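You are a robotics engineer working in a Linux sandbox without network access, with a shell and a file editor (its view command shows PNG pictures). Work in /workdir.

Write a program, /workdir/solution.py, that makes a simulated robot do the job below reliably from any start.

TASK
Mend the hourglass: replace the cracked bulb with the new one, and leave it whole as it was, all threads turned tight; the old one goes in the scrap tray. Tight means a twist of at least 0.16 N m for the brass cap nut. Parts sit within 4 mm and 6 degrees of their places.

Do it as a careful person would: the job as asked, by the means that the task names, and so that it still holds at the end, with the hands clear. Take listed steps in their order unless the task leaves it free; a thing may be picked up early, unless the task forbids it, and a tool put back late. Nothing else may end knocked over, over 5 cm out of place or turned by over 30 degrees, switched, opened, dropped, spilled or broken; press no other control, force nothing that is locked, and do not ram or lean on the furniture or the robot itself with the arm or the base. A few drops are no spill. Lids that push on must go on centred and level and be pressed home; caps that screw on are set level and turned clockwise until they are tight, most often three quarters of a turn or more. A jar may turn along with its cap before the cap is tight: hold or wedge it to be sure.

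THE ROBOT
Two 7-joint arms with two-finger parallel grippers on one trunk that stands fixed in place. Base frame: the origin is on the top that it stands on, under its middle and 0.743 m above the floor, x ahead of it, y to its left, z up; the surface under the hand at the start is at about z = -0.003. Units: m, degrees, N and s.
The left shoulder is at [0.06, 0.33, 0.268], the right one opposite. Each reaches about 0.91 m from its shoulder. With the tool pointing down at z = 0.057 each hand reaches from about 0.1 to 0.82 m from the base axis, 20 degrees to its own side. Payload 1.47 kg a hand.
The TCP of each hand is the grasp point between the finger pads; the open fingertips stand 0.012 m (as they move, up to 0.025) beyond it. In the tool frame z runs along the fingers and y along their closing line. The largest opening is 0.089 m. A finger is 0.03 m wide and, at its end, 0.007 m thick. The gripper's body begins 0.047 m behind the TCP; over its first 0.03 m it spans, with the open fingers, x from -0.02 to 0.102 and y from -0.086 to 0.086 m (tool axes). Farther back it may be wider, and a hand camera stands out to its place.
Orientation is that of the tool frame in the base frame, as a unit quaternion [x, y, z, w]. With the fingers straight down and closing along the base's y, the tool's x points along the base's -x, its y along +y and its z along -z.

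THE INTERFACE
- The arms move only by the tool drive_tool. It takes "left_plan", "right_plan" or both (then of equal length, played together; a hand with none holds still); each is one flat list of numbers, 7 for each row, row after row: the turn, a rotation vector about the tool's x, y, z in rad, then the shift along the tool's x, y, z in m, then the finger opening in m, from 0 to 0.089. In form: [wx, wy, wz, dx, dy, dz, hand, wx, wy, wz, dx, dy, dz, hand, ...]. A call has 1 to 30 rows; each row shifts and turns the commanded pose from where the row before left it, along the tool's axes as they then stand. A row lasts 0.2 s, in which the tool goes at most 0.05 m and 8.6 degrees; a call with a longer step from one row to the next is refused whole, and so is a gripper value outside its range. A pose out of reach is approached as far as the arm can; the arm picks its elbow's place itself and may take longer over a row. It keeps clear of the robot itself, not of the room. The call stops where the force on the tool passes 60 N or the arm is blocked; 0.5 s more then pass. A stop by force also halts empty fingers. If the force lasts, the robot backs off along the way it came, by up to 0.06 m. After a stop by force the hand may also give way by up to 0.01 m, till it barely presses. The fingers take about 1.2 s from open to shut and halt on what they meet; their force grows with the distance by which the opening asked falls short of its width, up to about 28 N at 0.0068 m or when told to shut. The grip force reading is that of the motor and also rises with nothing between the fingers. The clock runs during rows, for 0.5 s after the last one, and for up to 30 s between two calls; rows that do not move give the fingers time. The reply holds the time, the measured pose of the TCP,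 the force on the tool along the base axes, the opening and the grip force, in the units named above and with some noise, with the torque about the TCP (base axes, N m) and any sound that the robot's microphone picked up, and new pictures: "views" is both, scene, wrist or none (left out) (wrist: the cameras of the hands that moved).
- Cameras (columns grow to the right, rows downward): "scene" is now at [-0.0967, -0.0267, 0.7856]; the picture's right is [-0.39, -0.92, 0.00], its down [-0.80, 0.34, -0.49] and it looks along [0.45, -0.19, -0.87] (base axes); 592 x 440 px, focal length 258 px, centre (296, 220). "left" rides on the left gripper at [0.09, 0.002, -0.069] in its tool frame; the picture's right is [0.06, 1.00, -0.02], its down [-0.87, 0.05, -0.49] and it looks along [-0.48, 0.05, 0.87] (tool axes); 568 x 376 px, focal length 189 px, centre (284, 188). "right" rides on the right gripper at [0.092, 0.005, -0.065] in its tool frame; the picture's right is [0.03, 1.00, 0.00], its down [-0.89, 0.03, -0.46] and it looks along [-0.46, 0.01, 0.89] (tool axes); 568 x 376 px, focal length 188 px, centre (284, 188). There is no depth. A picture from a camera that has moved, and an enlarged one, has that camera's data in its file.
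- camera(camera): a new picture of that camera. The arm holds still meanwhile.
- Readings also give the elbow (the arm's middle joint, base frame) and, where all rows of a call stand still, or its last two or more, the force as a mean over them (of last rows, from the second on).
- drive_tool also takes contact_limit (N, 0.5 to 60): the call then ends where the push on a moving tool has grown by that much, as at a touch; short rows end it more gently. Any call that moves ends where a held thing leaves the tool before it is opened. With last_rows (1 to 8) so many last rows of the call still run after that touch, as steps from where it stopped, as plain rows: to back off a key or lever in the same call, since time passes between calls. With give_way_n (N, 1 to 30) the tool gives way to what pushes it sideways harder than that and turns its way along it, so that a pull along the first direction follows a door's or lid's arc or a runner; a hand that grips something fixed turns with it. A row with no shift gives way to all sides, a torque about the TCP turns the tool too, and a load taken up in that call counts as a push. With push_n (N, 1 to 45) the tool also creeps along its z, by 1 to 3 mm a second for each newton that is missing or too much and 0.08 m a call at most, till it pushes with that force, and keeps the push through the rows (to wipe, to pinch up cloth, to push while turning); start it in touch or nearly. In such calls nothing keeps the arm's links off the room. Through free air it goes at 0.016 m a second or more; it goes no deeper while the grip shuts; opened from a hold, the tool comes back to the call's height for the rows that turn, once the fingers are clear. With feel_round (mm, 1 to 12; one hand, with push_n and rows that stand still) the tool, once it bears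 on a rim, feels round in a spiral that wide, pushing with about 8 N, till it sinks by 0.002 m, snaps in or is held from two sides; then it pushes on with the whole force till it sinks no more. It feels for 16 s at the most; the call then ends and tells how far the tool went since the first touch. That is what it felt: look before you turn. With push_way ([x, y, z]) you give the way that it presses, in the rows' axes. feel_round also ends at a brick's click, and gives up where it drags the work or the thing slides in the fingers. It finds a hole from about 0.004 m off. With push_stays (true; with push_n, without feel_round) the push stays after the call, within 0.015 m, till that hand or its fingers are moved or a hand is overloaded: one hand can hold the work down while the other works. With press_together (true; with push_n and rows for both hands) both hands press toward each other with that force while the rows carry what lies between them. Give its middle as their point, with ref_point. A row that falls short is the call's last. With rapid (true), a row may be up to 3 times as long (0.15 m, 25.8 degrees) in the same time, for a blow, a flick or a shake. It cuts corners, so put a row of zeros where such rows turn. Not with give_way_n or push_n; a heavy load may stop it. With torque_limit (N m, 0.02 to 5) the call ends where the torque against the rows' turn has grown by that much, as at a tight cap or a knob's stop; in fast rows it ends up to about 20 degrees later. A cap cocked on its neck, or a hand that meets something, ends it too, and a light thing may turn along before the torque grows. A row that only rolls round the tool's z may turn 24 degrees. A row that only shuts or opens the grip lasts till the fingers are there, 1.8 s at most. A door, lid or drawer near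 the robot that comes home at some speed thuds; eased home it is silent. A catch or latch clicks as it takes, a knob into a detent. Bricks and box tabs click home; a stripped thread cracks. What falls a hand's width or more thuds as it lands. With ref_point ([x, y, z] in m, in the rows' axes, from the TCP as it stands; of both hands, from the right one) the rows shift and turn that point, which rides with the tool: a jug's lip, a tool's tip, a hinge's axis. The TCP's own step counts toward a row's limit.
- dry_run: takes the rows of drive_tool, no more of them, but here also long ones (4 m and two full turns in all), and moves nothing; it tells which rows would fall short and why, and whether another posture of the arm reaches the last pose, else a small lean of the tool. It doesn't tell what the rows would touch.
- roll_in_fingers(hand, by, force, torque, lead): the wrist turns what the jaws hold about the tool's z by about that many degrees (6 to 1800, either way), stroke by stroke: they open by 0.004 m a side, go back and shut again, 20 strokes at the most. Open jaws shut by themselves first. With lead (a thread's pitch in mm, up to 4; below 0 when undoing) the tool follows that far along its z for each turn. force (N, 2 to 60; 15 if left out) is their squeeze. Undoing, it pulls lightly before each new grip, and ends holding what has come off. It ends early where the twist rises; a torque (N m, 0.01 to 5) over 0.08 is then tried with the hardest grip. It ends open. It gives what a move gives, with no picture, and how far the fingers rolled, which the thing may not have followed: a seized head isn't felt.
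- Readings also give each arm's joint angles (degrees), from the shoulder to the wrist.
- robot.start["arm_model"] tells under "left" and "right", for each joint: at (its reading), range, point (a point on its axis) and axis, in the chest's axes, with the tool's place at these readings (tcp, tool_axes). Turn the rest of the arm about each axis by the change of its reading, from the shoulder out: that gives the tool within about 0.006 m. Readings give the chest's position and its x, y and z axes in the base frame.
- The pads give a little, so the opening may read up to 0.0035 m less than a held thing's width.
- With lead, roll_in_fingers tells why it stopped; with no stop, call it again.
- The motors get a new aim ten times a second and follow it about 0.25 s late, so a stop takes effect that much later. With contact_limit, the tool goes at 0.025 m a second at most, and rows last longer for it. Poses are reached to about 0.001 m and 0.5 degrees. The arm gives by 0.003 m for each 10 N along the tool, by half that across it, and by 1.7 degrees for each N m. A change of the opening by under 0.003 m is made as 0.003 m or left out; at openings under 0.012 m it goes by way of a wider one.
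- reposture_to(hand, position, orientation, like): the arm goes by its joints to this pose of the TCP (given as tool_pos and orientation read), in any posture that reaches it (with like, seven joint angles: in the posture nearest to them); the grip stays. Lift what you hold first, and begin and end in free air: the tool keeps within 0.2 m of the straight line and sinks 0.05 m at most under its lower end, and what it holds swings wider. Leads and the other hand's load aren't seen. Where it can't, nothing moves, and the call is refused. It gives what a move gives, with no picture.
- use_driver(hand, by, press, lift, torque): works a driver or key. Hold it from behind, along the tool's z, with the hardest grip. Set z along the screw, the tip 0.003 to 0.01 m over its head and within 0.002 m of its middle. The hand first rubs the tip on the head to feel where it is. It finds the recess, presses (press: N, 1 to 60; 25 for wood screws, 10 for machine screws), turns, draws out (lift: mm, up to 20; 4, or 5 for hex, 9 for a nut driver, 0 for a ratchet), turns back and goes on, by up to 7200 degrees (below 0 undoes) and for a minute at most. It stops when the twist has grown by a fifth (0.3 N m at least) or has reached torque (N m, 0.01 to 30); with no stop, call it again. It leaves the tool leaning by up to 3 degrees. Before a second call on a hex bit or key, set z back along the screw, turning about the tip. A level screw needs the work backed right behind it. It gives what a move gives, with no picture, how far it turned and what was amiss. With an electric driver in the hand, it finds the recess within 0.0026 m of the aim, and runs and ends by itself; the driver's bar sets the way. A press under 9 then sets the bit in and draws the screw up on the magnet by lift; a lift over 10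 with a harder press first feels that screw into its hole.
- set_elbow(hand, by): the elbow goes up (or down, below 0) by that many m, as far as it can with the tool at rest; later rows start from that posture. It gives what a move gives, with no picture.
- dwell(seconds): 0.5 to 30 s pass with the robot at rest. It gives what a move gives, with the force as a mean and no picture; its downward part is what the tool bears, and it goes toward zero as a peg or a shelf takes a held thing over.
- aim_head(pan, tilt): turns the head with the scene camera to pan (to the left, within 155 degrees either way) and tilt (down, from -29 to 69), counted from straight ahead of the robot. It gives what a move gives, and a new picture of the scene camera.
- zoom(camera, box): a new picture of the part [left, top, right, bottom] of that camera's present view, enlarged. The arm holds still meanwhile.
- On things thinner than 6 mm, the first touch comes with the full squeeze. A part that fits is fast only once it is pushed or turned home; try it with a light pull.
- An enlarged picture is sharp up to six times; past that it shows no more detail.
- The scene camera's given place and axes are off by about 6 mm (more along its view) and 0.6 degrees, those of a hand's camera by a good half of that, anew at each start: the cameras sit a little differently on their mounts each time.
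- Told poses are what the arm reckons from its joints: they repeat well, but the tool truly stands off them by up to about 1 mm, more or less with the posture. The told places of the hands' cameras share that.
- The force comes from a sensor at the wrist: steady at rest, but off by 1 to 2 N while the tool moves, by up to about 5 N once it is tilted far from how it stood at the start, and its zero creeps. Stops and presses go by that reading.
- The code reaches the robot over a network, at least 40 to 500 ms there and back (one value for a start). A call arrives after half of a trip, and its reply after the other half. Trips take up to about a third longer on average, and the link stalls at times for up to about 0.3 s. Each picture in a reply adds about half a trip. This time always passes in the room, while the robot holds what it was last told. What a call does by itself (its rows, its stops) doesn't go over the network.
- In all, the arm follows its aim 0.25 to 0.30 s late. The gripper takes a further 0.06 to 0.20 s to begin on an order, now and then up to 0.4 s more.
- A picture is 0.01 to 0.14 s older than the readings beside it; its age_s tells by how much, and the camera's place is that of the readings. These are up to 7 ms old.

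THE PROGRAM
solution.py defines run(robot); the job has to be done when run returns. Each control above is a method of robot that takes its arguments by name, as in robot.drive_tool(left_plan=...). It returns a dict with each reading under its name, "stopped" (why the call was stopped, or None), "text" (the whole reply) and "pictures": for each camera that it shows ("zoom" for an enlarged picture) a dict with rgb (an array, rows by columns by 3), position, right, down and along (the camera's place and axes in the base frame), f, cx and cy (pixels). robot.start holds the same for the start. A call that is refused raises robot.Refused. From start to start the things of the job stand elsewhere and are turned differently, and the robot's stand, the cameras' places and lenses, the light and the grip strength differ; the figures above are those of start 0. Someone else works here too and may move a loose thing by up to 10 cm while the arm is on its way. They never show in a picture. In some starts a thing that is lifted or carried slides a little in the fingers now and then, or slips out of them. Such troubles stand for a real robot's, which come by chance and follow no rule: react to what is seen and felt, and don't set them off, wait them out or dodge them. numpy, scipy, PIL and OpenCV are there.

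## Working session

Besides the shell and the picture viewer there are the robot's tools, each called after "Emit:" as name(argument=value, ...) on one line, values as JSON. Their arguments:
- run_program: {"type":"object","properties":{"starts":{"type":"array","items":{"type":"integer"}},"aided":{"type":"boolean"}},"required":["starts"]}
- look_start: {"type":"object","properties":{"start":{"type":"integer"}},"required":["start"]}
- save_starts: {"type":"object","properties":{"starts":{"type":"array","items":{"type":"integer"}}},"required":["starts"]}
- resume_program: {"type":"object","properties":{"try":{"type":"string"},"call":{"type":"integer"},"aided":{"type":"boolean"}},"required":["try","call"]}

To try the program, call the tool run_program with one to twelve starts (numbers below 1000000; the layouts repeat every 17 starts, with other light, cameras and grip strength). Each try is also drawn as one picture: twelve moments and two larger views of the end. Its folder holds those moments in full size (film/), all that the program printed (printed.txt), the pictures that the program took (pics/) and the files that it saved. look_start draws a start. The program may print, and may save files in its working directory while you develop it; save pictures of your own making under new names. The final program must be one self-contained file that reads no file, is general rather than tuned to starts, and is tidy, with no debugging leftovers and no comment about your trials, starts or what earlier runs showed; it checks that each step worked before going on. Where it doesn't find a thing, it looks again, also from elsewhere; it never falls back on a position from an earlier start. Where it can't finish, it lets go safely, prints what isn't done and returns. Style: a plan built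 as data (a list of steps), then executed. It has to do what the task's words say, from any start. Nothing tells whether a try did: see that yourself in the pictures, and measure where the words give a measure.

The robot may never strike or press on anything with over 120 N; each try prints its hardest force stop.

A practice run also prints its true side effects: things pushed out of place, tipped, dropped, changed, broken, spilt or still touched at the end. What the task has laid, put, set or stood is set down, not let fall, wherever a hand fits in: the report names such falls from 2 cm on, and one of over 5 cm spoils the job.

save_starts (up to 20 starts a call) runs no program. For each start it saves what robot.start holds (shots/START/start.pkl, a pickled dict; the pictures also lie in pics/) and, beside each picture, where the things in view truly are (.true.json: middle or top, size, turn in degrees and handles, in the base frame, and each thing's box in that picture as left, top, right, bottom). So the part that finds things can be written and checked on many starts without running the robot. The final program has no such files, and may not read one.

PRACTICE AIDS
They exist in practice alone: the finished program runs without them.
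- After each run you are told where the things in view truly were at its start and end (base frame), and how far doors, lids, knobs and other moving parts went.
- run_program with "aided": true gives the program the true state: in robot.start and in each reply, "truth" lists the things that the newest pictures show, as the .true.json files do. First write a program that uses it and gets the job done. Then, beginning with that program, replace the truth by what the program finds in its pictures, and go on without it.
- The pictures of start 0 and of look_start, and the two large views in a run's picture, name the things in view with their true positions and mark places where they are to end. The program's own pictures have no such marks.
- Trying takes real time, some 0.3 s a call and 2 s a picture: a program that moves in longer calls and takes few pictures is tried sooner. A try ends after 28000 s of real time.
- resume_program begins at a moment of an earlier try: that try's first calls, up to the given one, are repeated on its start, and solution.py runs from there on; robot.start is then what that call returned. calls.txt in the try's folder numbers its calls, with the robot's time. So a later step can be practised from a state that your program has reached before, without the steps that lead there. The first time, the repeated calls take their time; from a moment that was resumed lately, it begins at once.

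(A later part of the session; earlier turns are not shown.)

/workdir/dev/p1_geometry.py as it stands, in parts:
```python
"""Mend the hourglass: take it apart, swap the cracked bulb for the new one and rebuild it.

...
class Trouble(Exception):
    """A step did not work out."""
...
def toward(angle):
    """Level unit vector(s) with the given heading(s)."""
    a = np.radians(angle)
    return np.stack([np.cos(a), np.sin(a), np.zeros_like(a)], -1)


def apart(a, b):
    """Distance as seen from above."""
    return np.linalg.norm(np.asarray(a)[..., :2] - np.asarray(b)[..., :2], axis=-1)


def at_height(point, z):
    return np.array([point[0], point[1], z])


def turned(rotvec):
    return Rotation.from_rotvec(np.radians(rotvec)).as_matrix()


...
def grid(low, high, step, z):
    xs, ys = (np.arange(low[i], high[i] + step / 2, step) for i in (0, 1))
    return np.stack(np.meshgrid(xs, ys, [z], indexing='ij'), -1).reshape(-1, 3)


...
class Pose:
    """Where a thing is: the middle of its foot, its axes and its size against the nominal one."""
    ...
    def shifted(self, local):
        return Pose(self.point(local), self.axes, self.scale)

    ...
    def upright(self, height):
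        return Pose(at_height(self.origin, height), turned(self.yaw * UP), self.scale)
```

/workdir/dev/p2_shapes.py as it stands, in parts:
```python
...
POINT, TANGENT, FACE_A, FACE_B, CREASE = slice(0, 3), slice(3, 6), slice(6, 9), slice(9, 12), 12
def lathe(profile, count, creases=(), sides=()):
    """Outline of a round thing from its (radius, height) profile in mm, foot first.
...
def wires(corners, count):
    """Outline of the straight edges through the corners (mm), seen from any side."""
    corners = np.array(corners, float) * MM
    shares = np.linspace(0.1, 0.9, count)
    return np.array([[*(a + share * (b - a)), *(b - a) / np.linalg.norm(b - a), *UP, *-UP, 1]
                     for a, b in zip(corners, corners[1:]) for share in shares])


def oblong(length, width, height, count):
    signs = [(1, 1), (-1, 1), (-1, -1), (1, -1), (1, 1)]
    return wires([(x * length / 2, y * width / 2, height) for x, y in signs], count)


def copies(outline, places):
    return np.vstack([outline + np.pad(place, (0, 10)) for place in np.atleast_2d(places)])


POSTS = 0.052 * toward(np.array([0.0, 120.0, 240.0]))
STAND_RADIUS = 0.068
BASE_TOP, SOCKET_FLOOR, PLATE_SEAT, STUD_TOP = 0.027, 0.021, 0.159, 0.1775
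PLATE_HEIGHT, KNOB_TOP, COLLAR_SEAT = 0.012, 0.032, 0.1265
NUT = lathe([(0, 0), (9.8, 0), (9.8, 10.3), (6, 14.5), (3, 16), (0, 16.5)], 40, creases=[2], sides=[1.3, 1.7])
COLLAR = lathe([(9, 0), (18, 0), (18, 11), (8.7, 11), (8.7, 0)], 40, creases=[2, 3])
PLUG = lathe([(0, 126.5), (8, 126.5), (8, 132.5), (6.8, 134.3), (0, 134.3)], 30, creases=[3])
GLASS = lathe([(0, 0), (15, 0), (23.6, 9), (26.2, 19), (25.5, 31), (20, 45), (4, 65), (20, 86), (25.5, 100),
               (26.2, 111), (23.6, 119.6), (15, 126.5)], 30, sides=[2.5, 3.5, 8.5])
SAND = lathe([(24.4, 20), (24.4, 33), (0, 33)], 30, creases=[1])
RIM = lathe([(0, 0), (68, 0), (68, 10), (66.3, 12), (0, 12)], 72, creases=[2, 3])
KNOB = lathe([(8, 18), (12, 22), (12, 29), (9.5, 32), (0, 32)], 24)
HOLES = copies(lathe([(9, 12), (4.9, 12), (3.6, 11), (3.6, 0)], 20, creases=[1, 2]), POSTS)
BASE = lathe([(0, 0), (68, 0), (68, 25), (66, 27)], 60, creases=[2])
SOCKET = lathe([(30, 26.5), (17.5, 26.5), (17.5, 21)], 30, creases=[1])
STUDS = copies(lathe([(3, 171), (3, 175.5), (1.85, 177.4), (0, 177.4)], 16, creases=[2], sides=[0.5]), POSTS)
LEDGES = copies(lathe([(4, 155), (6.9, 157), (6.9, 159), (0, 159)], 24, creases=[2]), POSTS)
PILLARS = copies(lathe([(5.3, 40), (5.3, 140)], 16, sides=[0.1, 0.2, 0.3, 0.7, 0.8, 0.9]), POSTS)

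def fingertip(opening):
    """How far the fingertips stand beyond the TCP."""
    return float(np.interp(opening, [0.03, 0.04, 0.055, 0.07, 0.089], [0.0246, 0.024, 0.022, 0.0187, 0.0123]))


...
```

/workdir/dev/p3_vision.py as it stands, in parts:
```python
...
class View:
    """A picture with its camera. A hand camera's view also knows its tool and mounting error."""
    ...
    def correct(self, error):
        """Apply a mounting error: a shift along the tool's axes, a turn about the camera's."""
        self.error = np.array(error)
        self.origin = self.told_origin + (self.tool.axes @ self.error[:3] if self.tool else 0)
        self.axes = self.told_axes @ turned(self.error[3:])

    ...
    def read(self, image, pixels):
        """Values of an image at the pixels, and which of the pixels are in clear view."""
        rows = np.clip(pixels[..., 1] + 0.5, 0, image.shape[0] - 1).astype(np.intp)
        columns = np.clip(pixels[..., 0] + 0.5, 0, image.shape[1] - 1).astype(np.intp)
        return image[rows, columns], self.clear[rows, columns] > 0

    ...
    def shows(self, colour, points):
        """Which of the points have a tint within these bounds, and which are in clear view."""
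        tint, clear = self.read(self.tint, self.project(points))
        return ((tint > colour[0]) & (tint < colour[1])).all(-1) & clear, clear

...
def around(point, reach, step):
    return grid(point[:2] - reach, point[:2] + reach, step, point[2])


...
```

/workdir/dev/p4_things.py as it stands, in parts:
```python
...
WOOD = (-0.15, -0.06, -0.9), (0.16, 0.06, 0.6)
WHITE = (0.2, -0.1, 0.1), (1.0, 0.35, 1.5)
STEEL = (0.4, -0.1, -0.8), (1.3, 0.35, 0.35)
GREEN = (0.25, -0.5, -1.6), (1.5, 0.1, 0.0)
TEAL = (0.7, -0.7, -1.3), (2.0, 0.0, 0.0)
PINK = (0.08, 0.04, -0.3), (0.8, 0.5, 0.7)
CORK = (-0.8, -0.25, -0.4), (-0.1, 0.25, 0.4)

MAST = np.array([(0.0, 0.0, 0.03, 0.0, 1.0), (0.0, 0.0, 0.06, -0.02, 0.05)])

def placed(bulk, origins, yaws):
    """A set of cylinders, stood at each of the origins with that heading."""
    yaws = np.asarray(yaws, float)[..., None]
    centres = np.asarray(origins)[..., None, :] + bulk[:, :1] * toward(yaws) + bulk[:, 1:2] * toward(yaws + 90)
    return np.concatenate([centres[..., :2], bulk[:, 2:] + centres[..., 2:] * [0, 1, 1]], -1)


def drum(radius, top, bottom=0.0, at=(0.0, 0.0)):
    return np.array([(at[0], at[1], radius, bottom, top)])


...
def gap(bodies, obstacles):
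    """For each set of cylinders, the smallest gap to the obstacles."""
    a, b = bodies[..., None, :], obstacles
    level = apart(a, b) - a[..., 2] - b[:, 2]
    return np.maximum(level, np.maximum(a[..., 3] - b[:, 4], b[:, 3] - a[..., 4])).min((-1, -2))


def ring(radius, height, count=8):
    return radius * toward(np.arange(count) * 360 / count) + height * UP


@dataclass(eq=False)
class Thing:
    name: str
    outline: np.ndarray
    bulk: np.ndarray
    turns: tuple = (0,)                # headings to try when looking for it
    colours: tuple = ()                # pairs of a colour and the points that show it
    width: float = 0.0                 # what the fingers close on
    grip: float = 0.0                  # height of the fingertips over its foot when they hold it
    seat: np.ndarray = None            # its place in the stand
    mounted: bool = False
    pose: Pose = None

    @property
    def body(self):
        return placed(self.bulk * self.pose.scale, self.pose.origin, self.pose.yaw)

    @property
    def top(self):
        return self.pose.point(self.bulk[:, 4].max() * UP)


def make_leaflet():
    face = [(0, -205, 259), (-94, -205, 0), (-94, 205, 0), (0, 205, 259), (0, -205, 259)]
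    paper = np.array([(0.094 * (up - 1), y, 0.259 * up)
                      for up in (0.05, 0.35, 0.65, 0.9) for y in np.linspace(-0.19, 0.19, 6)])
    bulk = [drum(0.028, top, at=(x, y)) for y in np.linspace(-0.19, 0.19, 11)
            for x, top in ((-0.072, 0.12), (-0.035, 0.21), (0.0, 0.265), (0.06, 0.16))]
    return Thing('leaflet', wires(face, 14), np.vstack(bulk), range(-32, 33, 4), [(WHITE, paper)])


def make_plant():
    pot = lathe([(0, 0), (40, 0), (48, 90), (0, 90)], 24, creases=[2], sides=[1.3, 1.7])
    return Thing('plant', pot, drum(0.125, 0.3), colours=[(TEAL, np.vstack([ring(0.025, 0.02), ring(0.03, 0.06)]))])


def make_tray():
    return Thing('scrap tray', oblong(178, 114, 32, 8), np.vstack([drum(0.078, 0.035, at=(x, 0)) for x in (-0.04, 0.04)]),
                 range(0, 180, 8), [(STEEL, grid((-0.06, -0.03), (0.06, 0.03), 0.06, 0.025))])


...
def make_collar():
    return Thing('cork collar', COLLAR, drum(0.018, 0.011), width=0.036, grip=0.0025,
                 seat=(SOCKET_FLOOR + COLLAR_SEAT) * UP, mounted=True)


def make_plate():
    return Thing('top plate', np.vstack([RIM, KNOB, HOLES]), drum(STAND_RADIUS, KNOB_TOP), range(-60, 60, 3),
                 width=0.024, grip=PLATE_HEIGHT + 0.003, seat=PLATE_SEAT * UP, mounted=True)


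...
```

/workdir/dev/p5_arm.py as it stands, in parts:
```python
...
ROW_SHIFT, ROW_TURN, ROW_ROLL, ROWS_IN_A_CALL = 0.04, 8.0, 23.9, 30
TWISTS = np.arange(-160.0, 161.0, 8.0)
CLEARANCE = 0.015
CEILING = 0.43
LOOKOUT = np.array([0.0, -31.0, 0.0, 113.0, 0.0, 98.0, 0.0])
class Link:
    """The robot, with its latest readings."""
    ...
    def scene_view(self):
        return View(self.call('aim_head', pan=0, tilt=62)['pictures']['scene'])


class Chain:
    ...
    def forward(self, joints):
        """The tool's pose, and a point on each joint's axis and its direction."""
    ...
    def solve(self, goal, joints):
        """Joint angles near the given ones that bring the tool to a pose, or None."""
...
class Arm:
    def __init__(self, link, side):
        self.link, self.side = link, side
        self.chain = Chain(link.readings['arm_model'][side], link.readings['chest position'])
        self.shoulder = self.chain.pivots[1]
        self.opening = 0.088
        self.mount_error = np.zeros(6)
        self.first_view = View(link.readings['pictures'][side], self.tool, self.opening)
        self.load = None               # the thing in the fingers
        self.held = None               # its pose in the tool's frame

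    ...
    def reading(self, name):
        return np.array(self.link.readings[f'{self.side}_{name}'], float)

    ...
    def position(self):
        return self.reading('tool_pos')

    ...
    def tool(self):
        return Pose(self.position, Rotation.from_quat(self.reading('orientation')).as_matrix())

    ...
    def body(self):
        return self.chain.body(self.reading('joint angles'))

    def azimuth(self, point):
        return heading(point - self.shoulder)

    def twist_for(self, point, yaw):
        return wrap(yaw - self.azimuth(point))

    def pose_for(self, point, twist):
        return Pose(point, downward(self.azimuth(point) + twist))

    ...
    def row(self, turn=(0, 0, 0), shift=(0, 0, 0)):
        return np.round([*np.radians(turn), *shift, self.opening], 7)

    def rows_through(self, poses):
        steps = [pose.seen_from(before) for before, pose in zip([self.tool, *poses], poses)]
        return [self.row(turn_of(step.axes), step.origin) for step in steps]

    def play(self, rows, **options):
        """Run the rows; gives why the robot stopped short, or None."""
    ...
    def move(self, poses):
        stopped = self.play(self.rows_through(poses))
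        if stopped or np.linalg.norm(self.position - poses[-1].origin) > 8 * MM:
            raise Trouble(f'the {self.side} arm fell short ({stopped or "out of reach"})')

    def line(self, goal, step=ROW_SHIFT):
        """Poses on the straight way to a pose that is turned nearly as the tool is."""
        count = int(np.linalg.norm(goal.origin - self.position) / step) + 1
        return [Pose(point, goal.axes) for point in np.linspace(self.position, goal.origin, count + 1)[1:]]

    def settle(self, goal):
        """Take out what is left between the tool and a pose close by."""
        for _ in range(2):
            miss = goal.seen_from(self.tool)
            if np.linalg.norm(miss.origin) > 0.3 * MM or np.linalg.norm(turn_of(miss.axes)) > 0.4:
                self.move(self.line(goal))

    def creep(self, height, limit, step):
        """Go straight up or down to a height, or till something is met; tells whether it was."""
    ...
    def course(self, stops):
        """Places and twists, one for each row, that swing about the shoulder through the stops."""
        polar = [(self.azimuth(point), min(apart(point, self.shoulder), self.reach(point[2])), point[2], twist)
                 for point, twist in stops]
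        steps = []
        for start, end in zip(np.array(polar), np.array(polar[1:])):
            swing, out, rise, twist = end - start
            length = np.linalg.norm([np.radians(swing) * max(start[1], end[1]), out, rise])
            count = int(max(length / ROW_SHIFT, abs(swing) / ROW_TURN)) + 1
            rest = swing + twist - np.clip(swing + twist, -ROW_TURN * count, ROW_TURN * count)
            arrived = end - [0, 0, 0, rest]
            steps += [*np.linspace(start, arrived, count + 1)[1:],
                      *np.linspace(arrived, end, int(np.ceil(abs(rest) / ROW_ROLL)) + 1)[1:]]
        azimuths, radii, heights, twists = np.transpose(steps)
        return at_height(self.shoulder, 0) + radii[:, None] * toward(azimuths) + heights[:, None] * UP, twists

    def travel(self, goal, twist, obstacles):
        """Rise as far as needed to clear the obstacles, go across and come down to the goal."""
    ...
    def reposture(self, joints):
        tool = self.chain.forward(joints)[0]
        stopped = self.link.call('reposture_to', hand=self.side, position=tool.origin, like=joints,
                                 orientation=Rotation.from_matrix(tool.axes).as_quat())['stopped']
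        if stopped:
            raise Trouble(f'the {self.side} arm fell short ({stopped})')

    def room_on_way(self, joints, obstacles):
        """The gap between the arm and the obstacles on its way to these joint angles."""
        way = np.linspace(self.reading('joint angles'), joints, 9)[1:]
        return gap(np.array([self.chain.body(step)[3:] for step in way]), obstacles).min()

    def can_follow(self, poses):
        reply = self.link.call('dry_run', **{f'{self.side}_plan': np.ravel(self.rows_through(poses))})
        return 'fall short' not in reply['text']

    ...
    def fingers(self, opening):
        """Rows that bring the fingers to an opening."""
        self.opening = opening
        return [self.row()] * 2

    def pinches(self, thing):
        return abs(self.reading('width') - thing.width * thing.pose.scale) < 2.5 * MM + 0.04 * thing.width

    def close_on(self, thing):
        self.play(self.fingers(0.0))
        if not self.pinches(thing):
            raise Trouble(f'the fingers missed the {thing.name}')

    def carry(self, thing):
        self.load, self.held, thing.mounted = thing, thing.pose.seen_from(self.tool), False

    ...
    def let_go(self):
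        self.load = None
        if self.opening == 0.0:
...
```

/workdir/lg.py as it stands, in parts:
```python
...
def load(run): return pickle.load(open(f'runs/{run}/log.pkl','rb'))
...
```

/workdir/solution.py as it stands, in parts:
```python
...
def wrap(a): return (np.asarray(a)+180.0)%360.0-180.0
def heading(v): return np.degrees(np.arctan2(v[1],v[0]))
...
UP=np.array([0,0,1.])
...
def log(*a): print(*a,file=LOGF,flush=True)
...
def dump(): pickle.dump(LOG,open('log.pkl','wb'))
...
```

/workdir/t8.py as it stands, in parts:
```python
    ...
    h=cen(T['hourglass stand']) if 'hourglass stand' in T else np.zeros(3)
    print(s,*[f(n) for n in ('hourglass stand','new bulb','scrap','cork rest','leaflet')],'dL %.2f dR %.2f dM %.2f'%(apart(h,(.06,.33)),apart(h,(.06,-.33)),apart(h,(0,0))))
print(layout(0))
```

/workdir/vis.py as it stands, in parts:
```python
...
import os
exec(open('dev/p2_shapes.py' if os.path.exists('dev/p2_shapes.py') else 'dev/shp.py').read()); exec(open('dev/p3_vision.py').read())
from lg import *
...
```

```bash
cd /workdir && python - <<'E'
import re
p=open('dev/p2_shapes.py').read()
p=p.replace("HOLES = copies(lathe([(9, 12), (4.9, 12), (3.6, 11), (3.6, 0)], 20, creases=[1, 2]), POSTS)","HOLE = lathe([(9, 12), (4.9, 12), (3.6, 11), (3.6, 0)], 20, creases=[1, 2])")
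p=p.replace("STUDS = copies(lathe([(3, 171), (3, 175.5), (1.85, 177.4), (0, 177.4)], 16, creases=[2], sides=[0.5]), POSTS)","STUD = lathe([(3, 171), (3, 175.5), (1.85, 177.4), (0, 177.4)], 16, creases=[2], sides=[0.5])")
p=p.replace("LEDGES = copies(lathe([(4, 155), (6.9, 157), (6.9, 159), (0, 159)], 24, creases=[2]), POSTS)","LEDGE = lathe([(4, 155), (6.9, 157), (6.9, 159), (0, 159)], 24, creases=[2])")
p=p.replace("PILLARS = copies(lathe([(5.3, 40), (5.3, 140)], 16, sides=[0.1, 0.2, 0.3, 0.7, 0.8, 0.9]), POSTS)","PILLAR = lathe([(5.3, 40), (5.3, 140)], 16, sides=[0.1, 0.2, 0.3, 0.7, 0.8, 0.9])")
open('dev/p2_shapes.py','w').write(p)
p=open('dev/p4_things.py').read()
p=p[:p.index('@dataclass(eq=False)')]+'''@dataclass(eq=False)
class Thing:
    name: str
    outline: np.ndarray                # what is looked for from afar
    bulk: np.ndarray
    detail: np.ndarray = None          # what is fitted from close by
    turns: tuple = (0,)                # headings to try when looking for it
    sizes: tuple = (1.0,)              # sizes to try, till its size is known
    colours: tuple = ()                # pairs of a colour and the points that show it
    area: tuple = WORK_AREA            # where it may be
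    step: float = 3 * MM               # spacing of the places to try
    sure: float = 0.15                 # the least match that counts as found
    width: float = 0.0                 # what the fingers close on
    grip: float = 0.0                  # height of the fingertips over its foot when they hold it
    seat: np.ndarray = None            # its place in the stand
    mounted: bool = False
    rise: float = 0.0                  # how far a nut is screwed up from its seat
    pose: Pose = None

    @property
    def body(self):
        return placed(self.bulk * self.pose.scale, self.pose.origin, self.pose.yaw)

    @property
    def top(self):
        return self.pose.point(self.bulk[:, 4].max() * UP)

    @property
    def span(self):
        return self.width * self.pose.scale

    @property
    def grasp(self):
        """Where the TCP is when the fingers hold it."""
        return self.pose.point(self.grip * UP) + fingertip(self.span) * UP


def make_leaflet():
    face = [(0, -205, 259), (-94, -205, 0), (-94, 205, 0), (0, 205, 259), (0, -205, 259)]
    paper = np.array([(0.094 * (up - 1), y, 0.259 * up)
                      for up in (0.1, 0.35, 0.6, 0.85) for y in np.linspace(-0.18, 0.18, 6)])
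    bulk = [drum(0.028, top, at=(x, y)) for y in np.linspace(-0.19, 0.19, 11)
            for x, top in ((-0.072, 0.12), (-0.035, 0.21), (0.0, 0.265), (0.06, 0.16))]
    return Thing('leaflet', wires(face, 14), np.vstack(bulk), turns=range(-32, 33, 4), sizes=(0.95, 1, 1.05, 1.1),
                 colours=[(WHITE, paper)], area=BACK_AREA, step=0.012, sure=0.25)


def make_plant():
    pot = lathe([(0, 0), (40, 0), (48, 90), (0, 90)], 24, creases=[2], sides=[1.3, 1.7])
    return Thing('plant', pot, drum(0.125, 0.3), colours=[(TEAL, np.vstack([ring(0.025, 0.02), ring(0.03, 0.06)]))],
                 area=BACK_AREA, step=0.012, sure=0.06)


def make_tray():
    bulk = np.vstack([drum(0.078, 0.035, at=(x, 0)) for x in (-0.04, 0.04)])
    return Thing('scrap tray', oblong(178, 114, 32, 8), bulk, turns=range(0, 180, 8), sizes=(0.95, 1.05),
                 colours=[(STEEL, grid((-0.06, -0.03), (0.06, 0.03), 0.06, 0.025))], step=0.012, sure=0.25)


def make_cork_rest():
    return Thing('cork rest', oblong(80, 80, 16, 6), drum(0.055, 0.018), turns=range(0, 90, 10), sizes=(0.95, 1.05),
                 colours=[(CORK, ring(0.03, 0.016)), (WOOD, ring(0.075, 0.0))], step=0.006, sure=0.12)


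def make_stand():
    return Thing('stand', np.vstack([BASE, copies(RIM, PLATE_SEAT * UP)]), drum(STAND_RADIUS, STUD_TOP),
                 sizes=(0.94, 1, 1.06), colours=[(GREEN, ring(0.055, 0.02, 12)), (WOOD, ring(0.1, 0.0))],
                 step=0.006, sure=0.06)


def make_bulb(name, mounted):
    return Thing(name, np.vstack([GLASS, PLUG, SAND]), drum(0.027, 0.135), PLUG, sizes=(0.96, 1.04),
                 colours=[(PINK, ring(0.014, 0.02, 6)), (WOOD, ring(0.06, 0.0))], step=0.006, sure=0.07,
                 width=0.051, grip=0.097, seat=SOCKET_FLOOR * UP, mounted=mounted)


def make_collar():
    return Thing('cork collar', COLLAR, drum(0.018, 0.011), COLLAR, width=0.036, grip=0.0025,
                 seat=(SOCKET_FLOOR + COLLAR_SEAT) * UP, mounted=True)


def make_plate():
    return Thing('top plate', np.vstack([RIM, KNOB]), drum(STAND_RADIUS, KNOB_TOP),
                 np.vstack([RIM, KNOB, copies(HOLE, POSTS)]), width=0.024, grip=PLATE_HEIGHT + 0.003,
                 seat=PLATE_SEAT * UP, mounted=True)


def make_nut(name, post):
    return Thing(name, NUT, drum(0.01, 0.0165), NUT, width=0.0196, grip=0.002,
                 seat=post + (PLATE_SEAT + PLATE_HEIGHT) * UP, mounted=True)


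'''
p=p.replace("MAST = np","WORK_AREA = (0.08, -0.6), (0.5, 0.65)\nBACK_AREA = (0.44, -0.8), (0.74, 0.8)\nMAST = np")
open('dev/p4_things.py','w').write(p)
p=open('dev/p5_arm.py').read()
p=p.replace("np.arange(-160.0, 161.0, 8.0)","np.arange(-152.0, 153.0, 8.0)")
p=p.replace("thing.width * thing.pose.scale","thing.span")
p=p.replace("        self.first_view = View(link.readings['pictures'][side], self.tool, self.opening)\n","        self.first_view = self.view()\n        self.rest = LOOKOUT            # its posture while the other arm works\n")
p=p.replace('''    def settle(self''','''    def rise(self, height):
        if self.position[2] < height - 5 * MM:
            way = self.course([(self.position, self.twist), (at_height(self.position, height), self.twist)])
            self.move([self.pose_for(*step) for step in zip(*way)])

    def settle(self''')
p=p.replace("""        polar = [(self.azimuth(point), min(apart(point, self.shoulder), self.reach(point[2])), point[2], twist)
                 for point, twist in stops]
""","""        polar = [(self.azimuth(point), apart(point, self.shoulder), point[2], twist) for point, twist in stops]
""")
p=p.replace("""            count = int(max(length / ROW_SHIFT, abs(swing) / ROW_TURN)) + 1
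""","""            count = int(np.ceil(max(length / ROW_SHIFT, abs(swing) / ROW_TURN)))
""")
p=p.replace("        steps = []\n        for start, end in zip","        steps = polar[:1]\n        for start, end in zip")
p=p.replace("""np.transpose(steps)
""","""np.transpose(steps[1:] or steps)
        radii = np.minimum(radii, self.reach(heights))
""")
open('dev/p5_arm.py','w').write(p+"\n")
E
cat > dev/p6_bench.py <<'E'
# ---------------------------------------------------------------- finding and handling things

NUT_NAMES = 'first cap nut', 'second cap nut', 'third cap nut'
LOOK_HEIGHT = 0.075
SLACK = 0.013                          # how much wider than a thing the fingers open


class Bench:
    """The two arms and what is known of the table."""

    def __init__(self, robot):
        self.link = Link(robot)
        self.worker, self.helper = Arm(self.link, 'left'), Arm(self.link, 'right')
        self.stand, self.tray, self.plate, self.collar = make_stand(), make_tray(), make_plate(), make_collar()
        self.old_bulb, self.new_bulb = make_bulb('cracked bulb', True), make_bulb('new bulb', False)
        self.nuts = [make_nut(name, post) for name, post in zip(NUT_NAMES, POSTS)]
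        self.parts = [*self.nuts, self.plate, self.collar, self.old_bulb, self.new_bulb]
        self.on_table = [make_leaflet(), self.tray, self.stand, self.new_bulb, make_cork_rest(), make_plant()]
        self.things = {thing.name: thing for thing in self.on_table + self.parts}
        self.table = -3 * MM
        self.fixtures = MAST
        self.overview = []             # views of the whole table
        self.home = None               # where the stand was found
        self.way_out = []              # the helper's way back from the stand

    # ---- room

    @property
    def hourglass(self):
        return [self.stand, *(part for part in self.parts if part.mounted)]

    def bodies(self, besides=()):
        return np.vstack([self.fixtures, *(thing.body for thing in self.things.values()
                                           if thing.pose and thing not in (*besides, self.worker.load))])

    def obstacles(self, besides=()):
        """What the working hand has to keep clear of."""
        return np.vstack([self.bodies(besides), self.helper.body, drum(0.085, 0.6, at=self.worker.shoulder)])

    def bare(self, points):
        return np.any([view.shows(WOOD, points)[0] for view in self.overview], axis=0)

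    def twist_room(self, point, besides=()):
        """For each of the TWISTS, the room that the working hand has at a point."""
        return self.worker.room(point, TWISTS, self.obstacles(besides))

    def free_twists(self, point, besides=()):
        room = self.twist_room(point, besides)
        return TWISTS[room >= min(CLEARANCE, room.max() - 3 * MM)]

    def best_twist(self, room, liking=0.0):
        return TWISTS[np.argmax(np.minimum(room, 0.04) - 5e-5 * np.abs(TWISTS - liking))]

    def go(self, point, twist):
        self.worker.travel(point, twist, self.obstacles())

    def place_stand(self, pose):
        """Note where the stand is, with all that is mounted in it, and what it looks like now."""
        self.stand.pose = pose
        for part in self.hourglass[1:]:
            part.pose = pose.shifted(part.seat + part.rise * UP)
        if self.plate.mounted:
            bare_post = np.vstack([STUD, copies(HOLE, self.plate.seat)])
            self.stand.outline = np.vstack([BASE, copies(RIM, self.plate.seat)])
            self.stand.detail = np.vstack([copies(self.plate.outline, self.plate.seat), *(
                copies(NUT, nut.seat + nut.rise * UP) if nut.mounted else copies(bare_post, post)
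                for nut, post in zip(self.nuts, POSTS))])
        else:
            self.stand.outline = BASE
            self.stand.detail = np.vstack([BASE, copies(np.vstack([STUD, LEDGE, PILLAR]), POSTS)])

    def note(self, thing, pose):
        if thing is self.stand:
            self.place_stand(pose)
        else:
            thing.pose = pose

    # ---- finding

    def spot(self, thing, views, places):
        """Pick a thing out in wide views, at one of the places; tells whether it was there."""
        taken = np.vstack([self.bodies(self.hourglass if thing is self.stand else [thing]),
                           self.worker.body[:1], self.helper.body[:1]])
        places = places[gap(placed(drum(0.012, 0.01), places, 0), taken) > 0]
        guess = (thing.pose or Pose(np.zeros(3), np.eye(3))).upright(self.table)
        sizes = np.array(thing.sizes) / guess.scale
        pose, score = search(views, thing.outline, guess, places, thing.step, thing.turns, sizes, thing.colours)
        if score > thing.sure:
            self.note(thing, pose)
        return score > thing.sure

    def views_from(self, point, count, points=None, margin=0.0):
        """Pictures from above a point, with the hand's camera on as many different sides."""
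        arm = self.worker
        free = self.free_twists(point)
        choices = [[free[np.abs(wrap(free - first - 360 * k / count)).argmin()] for k in range(count)]
                   for first in free]
        twists = sorted(min(choices, key=lambda choice: np.linalg.norm(toward(np.array(choice)).sum(0))
                            + 0.001 * abs(choice[0] - arm.twist) + 0.002 * np.abs(choice).max()))
        views = []
        for twist in twists if arm.twist < np.mean(twists) else twists[::-1]:
            self.go(point, twist)
            views.append(arm.view(points, margin))
        return views

    def seek(self, thing, reach):
        """Look for a thing on the table, within reach of where it was, from high above."""
        arm, middle = self.worker, at_height(thing.pose.origin, self.table)
        height = min(max(thing.top[2] + 0.12, 0.25), 0.32)
        radius = np.clip(apart(middle, arm.shoulder), 0.28, arm.reach(height) - 0.03)
        views = []
        for swing in (0,) if reach < 0.2 else (-25, 25):
            point = at_height(arm.shoulder, height) + radius * toward(arm.azimuth(middle) + swing)
            if self.twist_room(point).max() > 0:
                views += self.views_from(point, 2)
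        return bool(views) and self.spot(thing, views, around(middle, reach, thing.step))

    def match(self, thing, views, margin, any_turn):
        """Fit a thing that lies within a margin of its noted pose; gives the pose and the match."""
        pose, keyed = thing.pose, thing in (self.stand, self.plate)
        turns = range(-60, 60, 4) if any_turn else range(-28, 29, 4)
        pose, _ = search(views, thing.detail, pose, around(pose.origin, margin, 2 * MM), 2 * MM,
                         turns if keyed else (0,))
        pose, _ = search(views, thing.detail, pose, around(pose.origin, 3 * MM, MM), MM,
                         range(-3, 4) if keyed else (0,))
        return fit(views, thing.detail, pose, z=2 * MM, yaw=2.0 * keyed)

    def measure(self, thing, margin=0.012, any_turn=False):
        """The exact pose of a thing from two close views, or None where it isn't about as noted."""
        self.place_stand(self.stand.pose)
        self.worker.opening = max(self.worker.opening, 0.05)
        views = self.views_from(at_height(thing.top, self.skyline(thing) + LOOK_HEIGHT), 2,
                                thing.pose.point(thing.detail[:, POINT]), margin)
        pose, score = self.match(thing, views, margin, any_turn)
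        return pose if score > (0.2 if thing is self.stand else 0.33) else None

    def locate(self, thing, reaches=(0.0, 0.13, 0.13, 0.35)):
        """Find a thing exactly; where it isn't at its noted place, look for it ever more widely."""
        for reach in reaches:
            if not reach or self.seek(thing, reach):
                pose = self.measure(thing, 0.02 if thing is self.stand else 0.012, any_turn=reach > 0)
                if pose:
                    return self.note(thing, pose.upright(thing.pose.origin[2]))
        raise Trouble(f'the {thing.name} is nowhere to be seen')

    # ---- handling

    def skyline(self, thing, origin=None):
        """The height over which the fingertips are clear of a thing and of a frame around it."""
        framed = apart(thing.pose.origin if origin is None else origin, self.stand.pose.origin) < STAND_RADIUS
        return max(other.top[2] for other in [thing, *(self.hourglass if framed else ())])

    def frame_twist(self):
        """A twist at which the open fingers fit between the pillars."""
        arm, point = self.worker, self.stand.pose.point(0.14 * UP)
        twists = arm.twist_for(point, self.stand.pose.yaw + np.array([60, 180, 300]))
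        twists = twists[np.abs(twists) <= TWISTS[-1]]
        room = arm.room(point, twists, self.obstacles(self.hourglass))
        return twists[np.argmax(np.minimum(room, 0.04) - 5e-5 * np.abs(twists))]

    def reach_for(self, thing, twist):
        """Bring the open fingers down around a thing."""
        arm = self.worker
        goal = arm.pose_for(thing.grasp, twist)
        self.go(at_height(goal.origin, self.skyline(thing) + 0.032), twist)
        arm.settle(Pose(at_height(goal.origin, arm.position[2]), goal.axes))
        if arm.creep(goal.origin[2], 3, 4 * MM) and arm.position[2] > goal.origin[2] + 1.5 * MM:
            raise Trouble(f'something is in the way of the fingers at the {thing.name}')
        arm.settle(goal)

    def pick(self, thing, twist=None):
        """Take a thing whose pose is known, and lift it clear of its place."""
        arm = self.worker
        framed = self.skyline(thing) > thing.top[2]
        arm.opening = thing.span + SLACK
        if twist is None:
            besides = self.hourglass if thing.mounted else [thing]
            twist = self.frame_twist() if framed else self.best_twist(self.twist_room(thing.grasp, besides))
        self.reach_for(thing, twist)
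        arm.close_on(thing)
        arm.carry(thing)
        if arm.creep(arm.position[2] + 0.021, 7, 3 * MM):
            arm.let_go()
            raise Trouble(f'the {thing.name} does not come up')

    def lower(self, origin, twist, above):
        """Carry the load over a place and let it down till it bears; gives how far over the place."""
        arm = self.worker
        axes = arm.pose_for(origin, twist).axes
        goal = Pose(origin - axes @ arm.held.origin, axes)
        self.go(goal.origin + above * UP, arm.twist_for(goal.origin, goal.yaw))
        near = Pose(goal.origin + min(above, 0.025) * UP, axes)
        if above <= 0.025 or not arm.creep(near.origin[2], 3, 5 * MM):
            arm.settle(near)
            arm.creep(goal.origin[2] - 8 * MM, 2.5, 1.5 * MM)
        return arm.position[2] - goal.origin[2]

    def leave(self, thing):
        """Open the fingers and draw them up clear of a thing."""
        self.worker.let_go()
        self.worker.rise(self.skyline(thing) + 0.04)

    def set_down(self, origin, besides=()):
        arm, thing = self.worker, self.worker.load
        twist = self.best_twist(self.twist_room(origin + arm.held.origin[2] * UP, besides))
        if not -7 * MM < self.lower(origin, twist, 0.02) < 0.011:
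            self.fixtures = np.vstack([self.fixtures, drum(0.02, 0.02, at=origin)])
            raise Trouble(f'the {thing.name} finds no level footing')
        arm.let_go()
        thing.pose = thing.pose.upright(origin[2])
        self.leave(thing)

    def lay_aside(self):
        """Set the load down on bare table, where it is easy to pick up again."""
        arm, thing = self.worker, self.worker.load
        obstacles = self.obstacles()
        places = grid(*WORK_AREA, 0.015, self.table)
        places = places[np.abs(apart(places, arm.shoulder) - 0.42) < 0.17]
        places = places[self.bare(places[:, None] + ring(thing.bulk[0, 2] + 0.02, 0.0, 12)).mean(1) > 0.8]
        if not len(places):
            raise Trouble('there is no bare table in reach')
        spacing = gap(placed(thing.bulk, places, 0), obstacles)
        room = np.median([arm.room(places + arm.held.origin[2] * UP, twist, obstacles)
                          for twist in TWISTS[::4]], axis=0)
        cramp = np.maximum(0.05 - spacing, 0) + np.maximum(0.02 - room, 0)
        self.set_down(places[np.argmin(apart(places, self.stand.pose.origin) + 20 * cramp)])

    def recover(self):
        """Get the working hand empty and clear."""
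        arm = self.worker
        if arm.load:
            arm.creep(arm.position[2] + 0.02, 8, 3 * MM)
            self.lay_aside()
        arm.let_go()
        arm.rise(0.27)


E
cat > dev/p7_steps.py <<'E'
# ---------------------------------------------------------------- getting ready

def survey(bench):
    """Find everything on the table roughly, with both hands' cameras and the head's."""
    arms = sorted((bench.worker, bench.helper), key=lambda arm: abs(arm.position[1]))
    for arm in arms:
        arm.rise(CEILING)
        arm.reposture(LOOKOUT)
    bench.overview = [bench.link.scene_view(), *(arm.view() for arm in arms)]
    for swing in (0, 40, 20):
        for arm in arms if swing else ():
            arm.reposture(LOOKOUT + swing * np.eye(7)[0])
            bench.overview.append(arm.view())
            arm.reposture(LOOKOUT)
        for thing in bench.things.values():
            thing.pose = None
        if all([bench.spot(thing, bench.overview, grid(*thing.area, thing.step, bench.table))
                for thing in bench.on_table]):
            break
    for thing in (bench.stand, bench.new_bulb, bench.tray):
        if not thing.pose:
            raise Trouble(f'the {thing.name} is nowhere to be seen')
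    strips = grid((0.2, -0.9), (0.5, 0.9), 0.02, bench.table).reshape(16, -1, 3)
    table = strips[0, bench.bare(strips).mean(0) > 0.4, 1]
    walls = [drum(5.0, 2.0, at=(0.2, y)) for y in (table.min(initial=-0.4) - 5.1, table.max(initial=0.4) + 5.1)]
    bench.fixtures = np.vstack([MAST, *walls])


def work_place(bench, arm, other):
    """The nearest place for the stand at which an arm has room to work, and how awkward that is."""
    start = bench.stand.pose.origin
    places = around(start, 0.17, 0.01)
    way = start + np.array([0, 1 / 3, 2 / 3, 1])[:, None, None] * (places - start)
    spacing = gap(placed(bench.stand.bulk, way, 0), bench.bodies(bench.hourglass))
    radius, distance = apart(places, arm.shoulder), apart(places, start)
    wants = [0.25 - apart(places, other.shoulder), 0.27 - radius, radius - arm.reach(0.31) + 0.04,
             0.205 - apart(places, MAST[0]), 3 * (np.minimum(spacing[0], 0.04) - spacing.min(0))]
    effort = distance + 0.05 * (distance > MM) + 5 * np.maximum(wants, 0).sum(0)
    effort += (distance > STAND_RADIUS + 0.04) & ~bench.bare(places)
    stretch = sum(max(abs(apart(thing.pose.origin, arm.shoulder) - 0.42) - 0.22, 0)
                  for thing in (bench.new_bulb, bench.tray))
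    return places[effort.argmin()], effort.min() + 20 * stretch + 0.1 * apart(bench.tray.pose.origin, arm.shoulder)


def choose_arms(bench):
    """Give the work to the arm that is better placed, and fold the other one out of its way."""
    pair = bench.worker, bench.helper
    bench.worker, bench.helper = min(pair, pair[::-1], key=lambda arms: work_place(bench, *arms)[1])
    helper = bench.helper
    work = np.vstack([drum(0.17, 0.7, at=thing.pose.origin) for thing in (bench.stand, bench.new_bulb, bench.tray)])

    def hindrance(joints):
        crowding = np.maximum(0.15 - gap(helper.chain.body(joints)[:, None], work), 0)
        return (helper.room_on_way(joints, bench.bodies()) < 0.02) + (crowding ** 2).sum() + 2e-5 * np.abs(joints).sum()

    helper.rest = min((np.array([turn, -20, swing - turn, 100, 0, 100, 0.0])
                       for turn in (0, 60, 115) for swing in (0, -25, -50)), key=hindrance)
    helper.reposture(helper.rest)


def calibrate(bench):
    """Find the stand's size and pose exactly, and with them how the hand's camera is mounted."""
    arm, stand = bench.worker, bench.stand
    if not (bench.seek(stand, 0.13) or bench.seek(stand, 0.35)):
        raise Trouble('the stand is nowhere to be seen')
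    arm.mount_error = np.zeros(6)
    views = bench.views_from(stand.top + LOOK_HEIGHT * UP, 4, stand.pose.point(stand.detail[:, POINT]), 0.012)
    rough = stand.pose
    poses = []
    for view in views:
        stand.pose, _ = search([view], copies(bench.plate.outline, bench.plate.seat), rough,
                               around(rough.origin, 0.024, 2 * MM), 2 * MM, sizes=np.arange(0.9, 1.11, 0.015) / rough.scale)
        poses.append(bench.match(stand, [view], 2 * MM, any_turn=True)[0])
    slopes = np.vstack([np.hstack([np.eye(3), -view.tool.axes[:, :2]]) for view in views] + [0.15 * np.eye(5)[3:]])
    tops = [pose.point(STUD_TOP * UP) for pose in poses]
    solution = np.linalg.lstsq(slopes, np.concatenate([*tops, (0, 0)]), rcond=None)[0]
    for view in views:
        view.correct([*solution[3:], 0, 0, 0, 0])
    yaw = heading(toward(3 * np.array([pose.yaw for pose in poses])).sum(0)) / 3
    pose = Pose(solution[:3], turned(yaw * UP), np.mean([pose.scale for pose in poses])).shifted(-STUD_TOP * UP)
    pose, score = fit(views, stand.detail, pose, z=8 * MM, yaw=2, scale=0.03, mount=(3 * MM, 3 * MM, 0, 0.4, 0.4, 0.4))
    bench.place_stand(pose)
    if score < 0.35:
        raise Trouble('the top of the hourglass does not show clearly')

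    knob = bench.plate.top
    arm.opening = 0.0
    bench.go(knob + 0.04 * UP, arm.twist)
    arm.play(arm.fingers(0.0))
    if not arm.creep(knob[2] + 0.01, 2, 2 * MM):
        raise Trouble('the fingers do not meet the knob')
    too_high = knob[2] + 0.024 - arm.position[2]
    arm.mount_error = views[0].error + too_high * np.eye(6)[2]
    bench.table = pose.origin[2] - too_high
    bench.home = pose.upright(bench.table)
    for thing in (stand, *bench.parts):
        thing.sizes = (pose.scale,)
    bench.place_stand(bench.home)
    arm.rise(knob[2] + 0.05)


def shift_stand(bench, goal):
    """Lift the whole hourglass a little by its knob and carry it to a pose."""
    arm, stand, plate = bench.worker, bench.stand, bench.plate
    for _ in range(4):
        way, turn = goal.origin - stand.pose.origin, wrap(goal.yaw - stand.pose.yaw)
        if np.linalg.norm(way) < 3 * MM and abs(turn) < 4:
            return
        arm.opening = plate.span + SLACK
        there = TWISTS + arm.azimuth(plate.grasp) + turn - arm.azimuth(plate.grasp + way)
        room = np.minimum(bench.twist_room(plate.grasp, bench.hourglass),
                          arm.room(plate.grasp + way, there, bench.obstacles(bench.hourglass)))
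        askew = np.abs(toward(TWISTS + arm.azimuth(plate.grasp)) @ way)
        bench.reach_for(plate, bench.best_twist(np.minimum(room, 0.02) - 0.1 * askew - (np.abs(there) > TWISTS[-1])))
        arm.close_on(plate)
        start, count = arm.tool, int(max(np.linalg.norm(way) / (6 * MM), abs(turn) / 3)) + 1
        hop = [(0, 3), (0, 6), (0, 8), *((k / count, 8) for k in range(count + 1)), (1, 8), (1, 6), (1, 4), (1, 2), (1, 0)]
        arm.move([Pose(start.origin + share * way + lift * MM * UP, turned(share * turn * UP) @ start.axes)
                  for share, lift in hop])
        bench.place_stand(goal)
        bench.leave(plate)
        bench.locate(stand)
    raise Trouble('the stand does not stay where it is put')


def make_room(bench):
    """Where the stand is too close to the robot for the hand to turn over it, move it out."""
    pose = bench.stand.pose
    if apart(work_place(bench, bench.worker, bench.helper)[0], pose.origin) > MM:
        bench.seek(bench.new_bulb, 0.13)
        shift_stand(bench, Pose(work_place(bench, bench.worker, bench.helper)[0], pose.axes, pose.scale))


def put_back(bench):
    bench.locate(bench.stand)
    shift_stand(bench, bench.home)


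# ---------------------------------------------------------------- nuts

PITCH = 0.9 * MM
THREAD = 4.5 * MM                      # how far over its seat a nut leaves the thread
SNUG, TIGHT, FIRM = 0.09, 0.18, 0.26   # twists in N m
PECKS = np.vstack([np.zeros(3), ring(1.5 * MM, 0.0, 6)])


def stroke_range(bench, nut):
    """The widest range of twists through which the hand can turn over a nut's post."""
    seat = bench.stand.pose.point(nut.seat)
    free = bench.free_twists(seat + (nut.grip + fingertip(nut.span)) * UP, bench.hourglass)
    run = max(np.split(free, np.flatnonzero(np.diff(free) > 9) + 1), key=len)
    if len(run) < 5:
        raise Trouble(f'the hand has no room to turn the {nut.name}')
    return run[0], run[-1]


def stroke(bench, nut, start, end, rate=ROW_ROLL, **options):
    """Grip a nut anew at one twist and turn it to another; gives the turn and whether it was stopped."""
    arm = bench.worker
    if arm.opening == 0.0:
        arm.play(arm.fingers(nut.span + SLACK) + arm.rows_through([arm.pose_for(nut.grasp, arm.twist)])
                 + arm.roll(start - arm.twist))
    start = arm.twist
    stopped = arm.play(arm.fingers(0.0) + arm.roll(end - start, max((end - start) / 360 * PITCH, -nut.rise), rate),
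                       **options)
    if not arm.pinches(nut):
        raise Trouble(f'the fingers lost the {nut.name}')
    nut.rise = float(np.clip(nut.rise + (arm.twist - start) / 360 * PITCH, 0, THREAD))
    bench.place_stand(bench.stand.pose)
    return abs(arm.twist - start), 'torque' in (stopped or '')


def is_threaded(arm):
    """Tell by a light pull whether the nut in the fingers is on its thread."""
    return arm.creep(arm.position[2] + 5 * MM, 2.5, MM)


def take_off_nut(bench, nut):
    arm = bench.worker
    if not nut.mounted:
        return
    bench.locate(bench.stand)
    arm.opening = nut.span + SLACK
    low, high = stroke_range(bench, nut)
    bench.reach_for(nut, low)
    for _ in range(int(3600 / (high - low))):
        stroke(bench, nut, low, high)
        if nut.rise > THREAD * 0.6 and not is_threaded(arm):
            nut.pose = nut.pose.upright(nut.pose.origin[2] + arm.position[2] - nut.grasp[2])
            arm.carry(nut)
            return bench.lay_aside()
    raise Trouble(f'the {nut.name} does not come off')


def start_nut(bench, nut):
    """Set a nut on its stud and turn it till the thread takes it."""
    arm = bench.worker
    bench.locate(nut)
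    bench.pick(nut)
    low, high = stroke_range(bench, nut)
    for peck in PECKS:
        if abs(bench.lower(bench.stand.pose.point(nut.seat) + THREAD * UP + peck, high, 0.01)) < 3.5 * MM:
            arm.play([arm.row(shift=(0, 0, MM))] + arm.roll(low - high, (low - high) / 360 * PITCH))
            if is_threaded(arm):
                arm.load, nut.mounted, nut.rise = None, True, THREAD - PITCH / 2
                return bench.place_stand(bench.stand.pose)
    raise Trouble(f'the {nut.name} does not take the thread')


def screw_on_nut(bench, nut):
    arm = bench.worker
    bench.locate(bench.stand)
    arm.opening = nut.span + SLACK
    low, high = stroke_range(bench, nut)
    if nut.mounted:
        bench.reach_for(nut, high)
    else:
        start_nut(bench, nut)
    for _ in range(int(3600 / (high - low))):
        if stroke(bench, nut, high, low, ROW_ROLL if nut.rise > 1.5 * MM else 16, torque_limit=SNUG)[1]:
            nut.rise = 0.0
            bench.leave(nut)
            return check_seated(bench, nut)
    raise Trouble(f'the {nut.name} does not run down')


def hold_poses(bench):
    """Ways for the helper to lean its fingertips on the stand's base between two pillars, best first."""
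    helper, worker, stand = bench.helper, bench.worker, bench.stand
    working = worker.chain.solve(worker.pose_for(bench.plate.grasp, 0), worker.reading('joint angles'))
    busy = np.vstack([drum(0.13, 0.6, 0.23, stand.pose.origin), worker.body[:2],
                      *(worker.chain.body(working)[:-4] if working is not None else ())])
    options = []
    for middle, aside, side in product((60, 180, 300), (0, -25, 25), (-90, 90)):
        out = stand.pose.yaw + middle + aside
        along, across = -np.sin(np.radians(50)) * toward(out) - np.cos(np.radians(50)) * UP, toward(out + side)
        axes = np.column_stack([across, np.cross(along, across), along])
        tip = stand.pose.point(0.049 * toward(middle + aside / 2) + BASE_TOP * UP) + 0.013 * UP
        near = tip - fingertip(0) * along
        way = [Pose(near + 0.06 * toward(out) + rise * UP, axes) for rise in (0.22, 0.03)] + [Pose(near, axes)]
        for roll in (-90, 0, 90):
            swing = helper.azimuth(near - 0.2 * along) * helper.chain.spindles[0, 2]
            low = helper.chain.solve(way[-1], np.array([swing, 0, 0, 120, 0, 60, roll]))
            high = None if low is None else helper.chain.solve(way[0], low)
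            if high is not None:
                body = helper.chain.body(low)[3:]
                room = min(gap(body, bench.bodies(bench.hourglass)), gap(body, busy),
                           gap(body[-7:], helper.body[:1]), helper.room_on_way(high, bench.bodies()))
                if room > 0:
                    options.append((min(room, 0.06) - 5e-5 * np.abs(low[[2, 4, 6]]).sum() - 2e-4 * abs(aside), high, way))
    return [option[1:] for option in sorted(options, key=lambda option: -option[0])]


def step_back(bench):
    arm = bench.worker
    bench.go(arm.chain.forward(LOOKOUT)[0].origin, 0)


def hold_stand(bench):
    """Press the stand down on the table with the other hand, so that it cannot turn along."""
    helper = bench.helper
    release_stand(bench)
    bench.locate(bench.stand)
    options = hold_poses(bench)
    step_back(bench)
    helper.play(helper.fingers(0.0))
    for joints, way in options[:6]:
        try:
            helper.reposture(joints)
        except Trouble:
            continue
        if helper.can_follow(way[1:]):
            bench.way_out = way[1::-1]
            helper.move(helper.line(way[1], 0.025))
            helper.move(helper.line(way[2], 0.015))
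            helper.creep(way[2].origin[2] - 0.016, 3, 2 * MM)
            idle = helper.reading('force')[2]
            helper.play([helper.row()] * 5, push_n=20, push_way=-UP @ helper.tool.axes, push_stays=True)
            if helper.reading('force')[2] - idle < 10:
                raise Trouble('the fingers do not bear on the base')
            return
        helper.reposture(helper.rest)
    raise Trouble('the other hand does not get to the base')


def release_stand(bench):
    helper = bench.helper
    if bench.way_out:
        step_back(bench)
        helper.move(helper.line(Pose(helper.position + 0.012 * UP, helper.tool.axes), 4 * MM))
        while bench.way_out:
            helper.move(helper.line(bench.way_out[0], 0.025))
            bench.way_out.pop(0)
        helper.reposture(helper.rest)


def tighten_nut(bench, nut):
    """Turn a seated nut on slowly till the twist is well over the one asked for."""
    bench.worker.opening = nut.span + SLACK
    low, high = stroke_range(bench, nut)
    middle, half = (low + high) / 2, min((high - low) / 2, 40)
    bench.reach_for(nut, middle + half)
    for limit in (FIRM, FIRM, FIRM, TIGHT, TIGHT):
        if stroke(bench, nut, middle + half, middle - half, 4, torque_limit=limit)[1]:
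            return bench.leave(nut)
    raise Trouble(f'the fingers slip on the {nut.name} before it is surely tight')


# ---------------------------------------------------------------- loose parts

def take_off(bench, part):
    if apart(part.pose.origin, bench.stand.pose.origin) < STAND_RADIUS:
        bench.locate(bench.stand)
        bench.pick(part)
        bench.lay_aside()


def scrap(bench, bulb):
    if not (bench.seek(bench.tray, 0.13) or bench.seek(bench.tray, 0.35)):
        raise Trouble('the scrap tray is nowhere to be seen')
    if apart(bulb.pose.origin, bench.tray.pose.origin) > 0.035:
        bench.locate(bench.stand if bulb.mounted else bulb)
        bench.pick(bulb)
        bench.set_down(bench.tray.pose.point(4 * MM * UP), [bench.tray])


def check_seated(bench, part):
    """See that a part that was just put in sits in its place."""
    seat = bench.stand.pose.point(part.seat)
    pose = bench.measure(part)
    if pose is None:
        raise Trouble(f'the {part.name} does not show in its place')
    if part in bench.nuts:
        part.rise = max(pose.origin[2] - seat[2], 0.0) * (pose.origin[2] - seat[2] > 2 * MM)
        seated = not part.rise
    else:
        part.pose = pose
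        seated = part.mounted = apart(pose.origin, seat) < 3 * MM and abs(pose.origin[2] - seat[2]) < 3 * MM
    if not seated:
        raise Trouble(f'the {part.name} does not sit in its place')


def put_in(bench, part):
    """Fetch the new bulb, the collar or the plate and let it down into its place."""
    arm, stand = bench.worker, bench.stand
    bench.locate(stand)
    if part.mounted:
        return check_seated(bench, part)
    seat = stand.pose.point(part.seat)
    if part is bench.collar:
        seat = at_height((bench.measure(bench.new_bulb) or stand.pose).origin, seat[2])
    if part is bench.new_bulb and apart(part.pose.origin, seat) > STAND_RADIUS:
        bench.seek(part, 0.13)
    bench.locate(part)
    if part is bench.plate:
        there = arm.twist_for(seat, TWISTS + arm.azimuth(part.grasp) + stand.pose.yaw - part.pose.yaw)
        room = np.minimum(bench.twist_room(part.grasp, [part]),
                          arm.room(seat + 0.04 * UP, there, bench.obstacles([part, *bench.hourglass])))
        bench.pick(part, bench.best_twist(room - (np.abs(there) > 140)))
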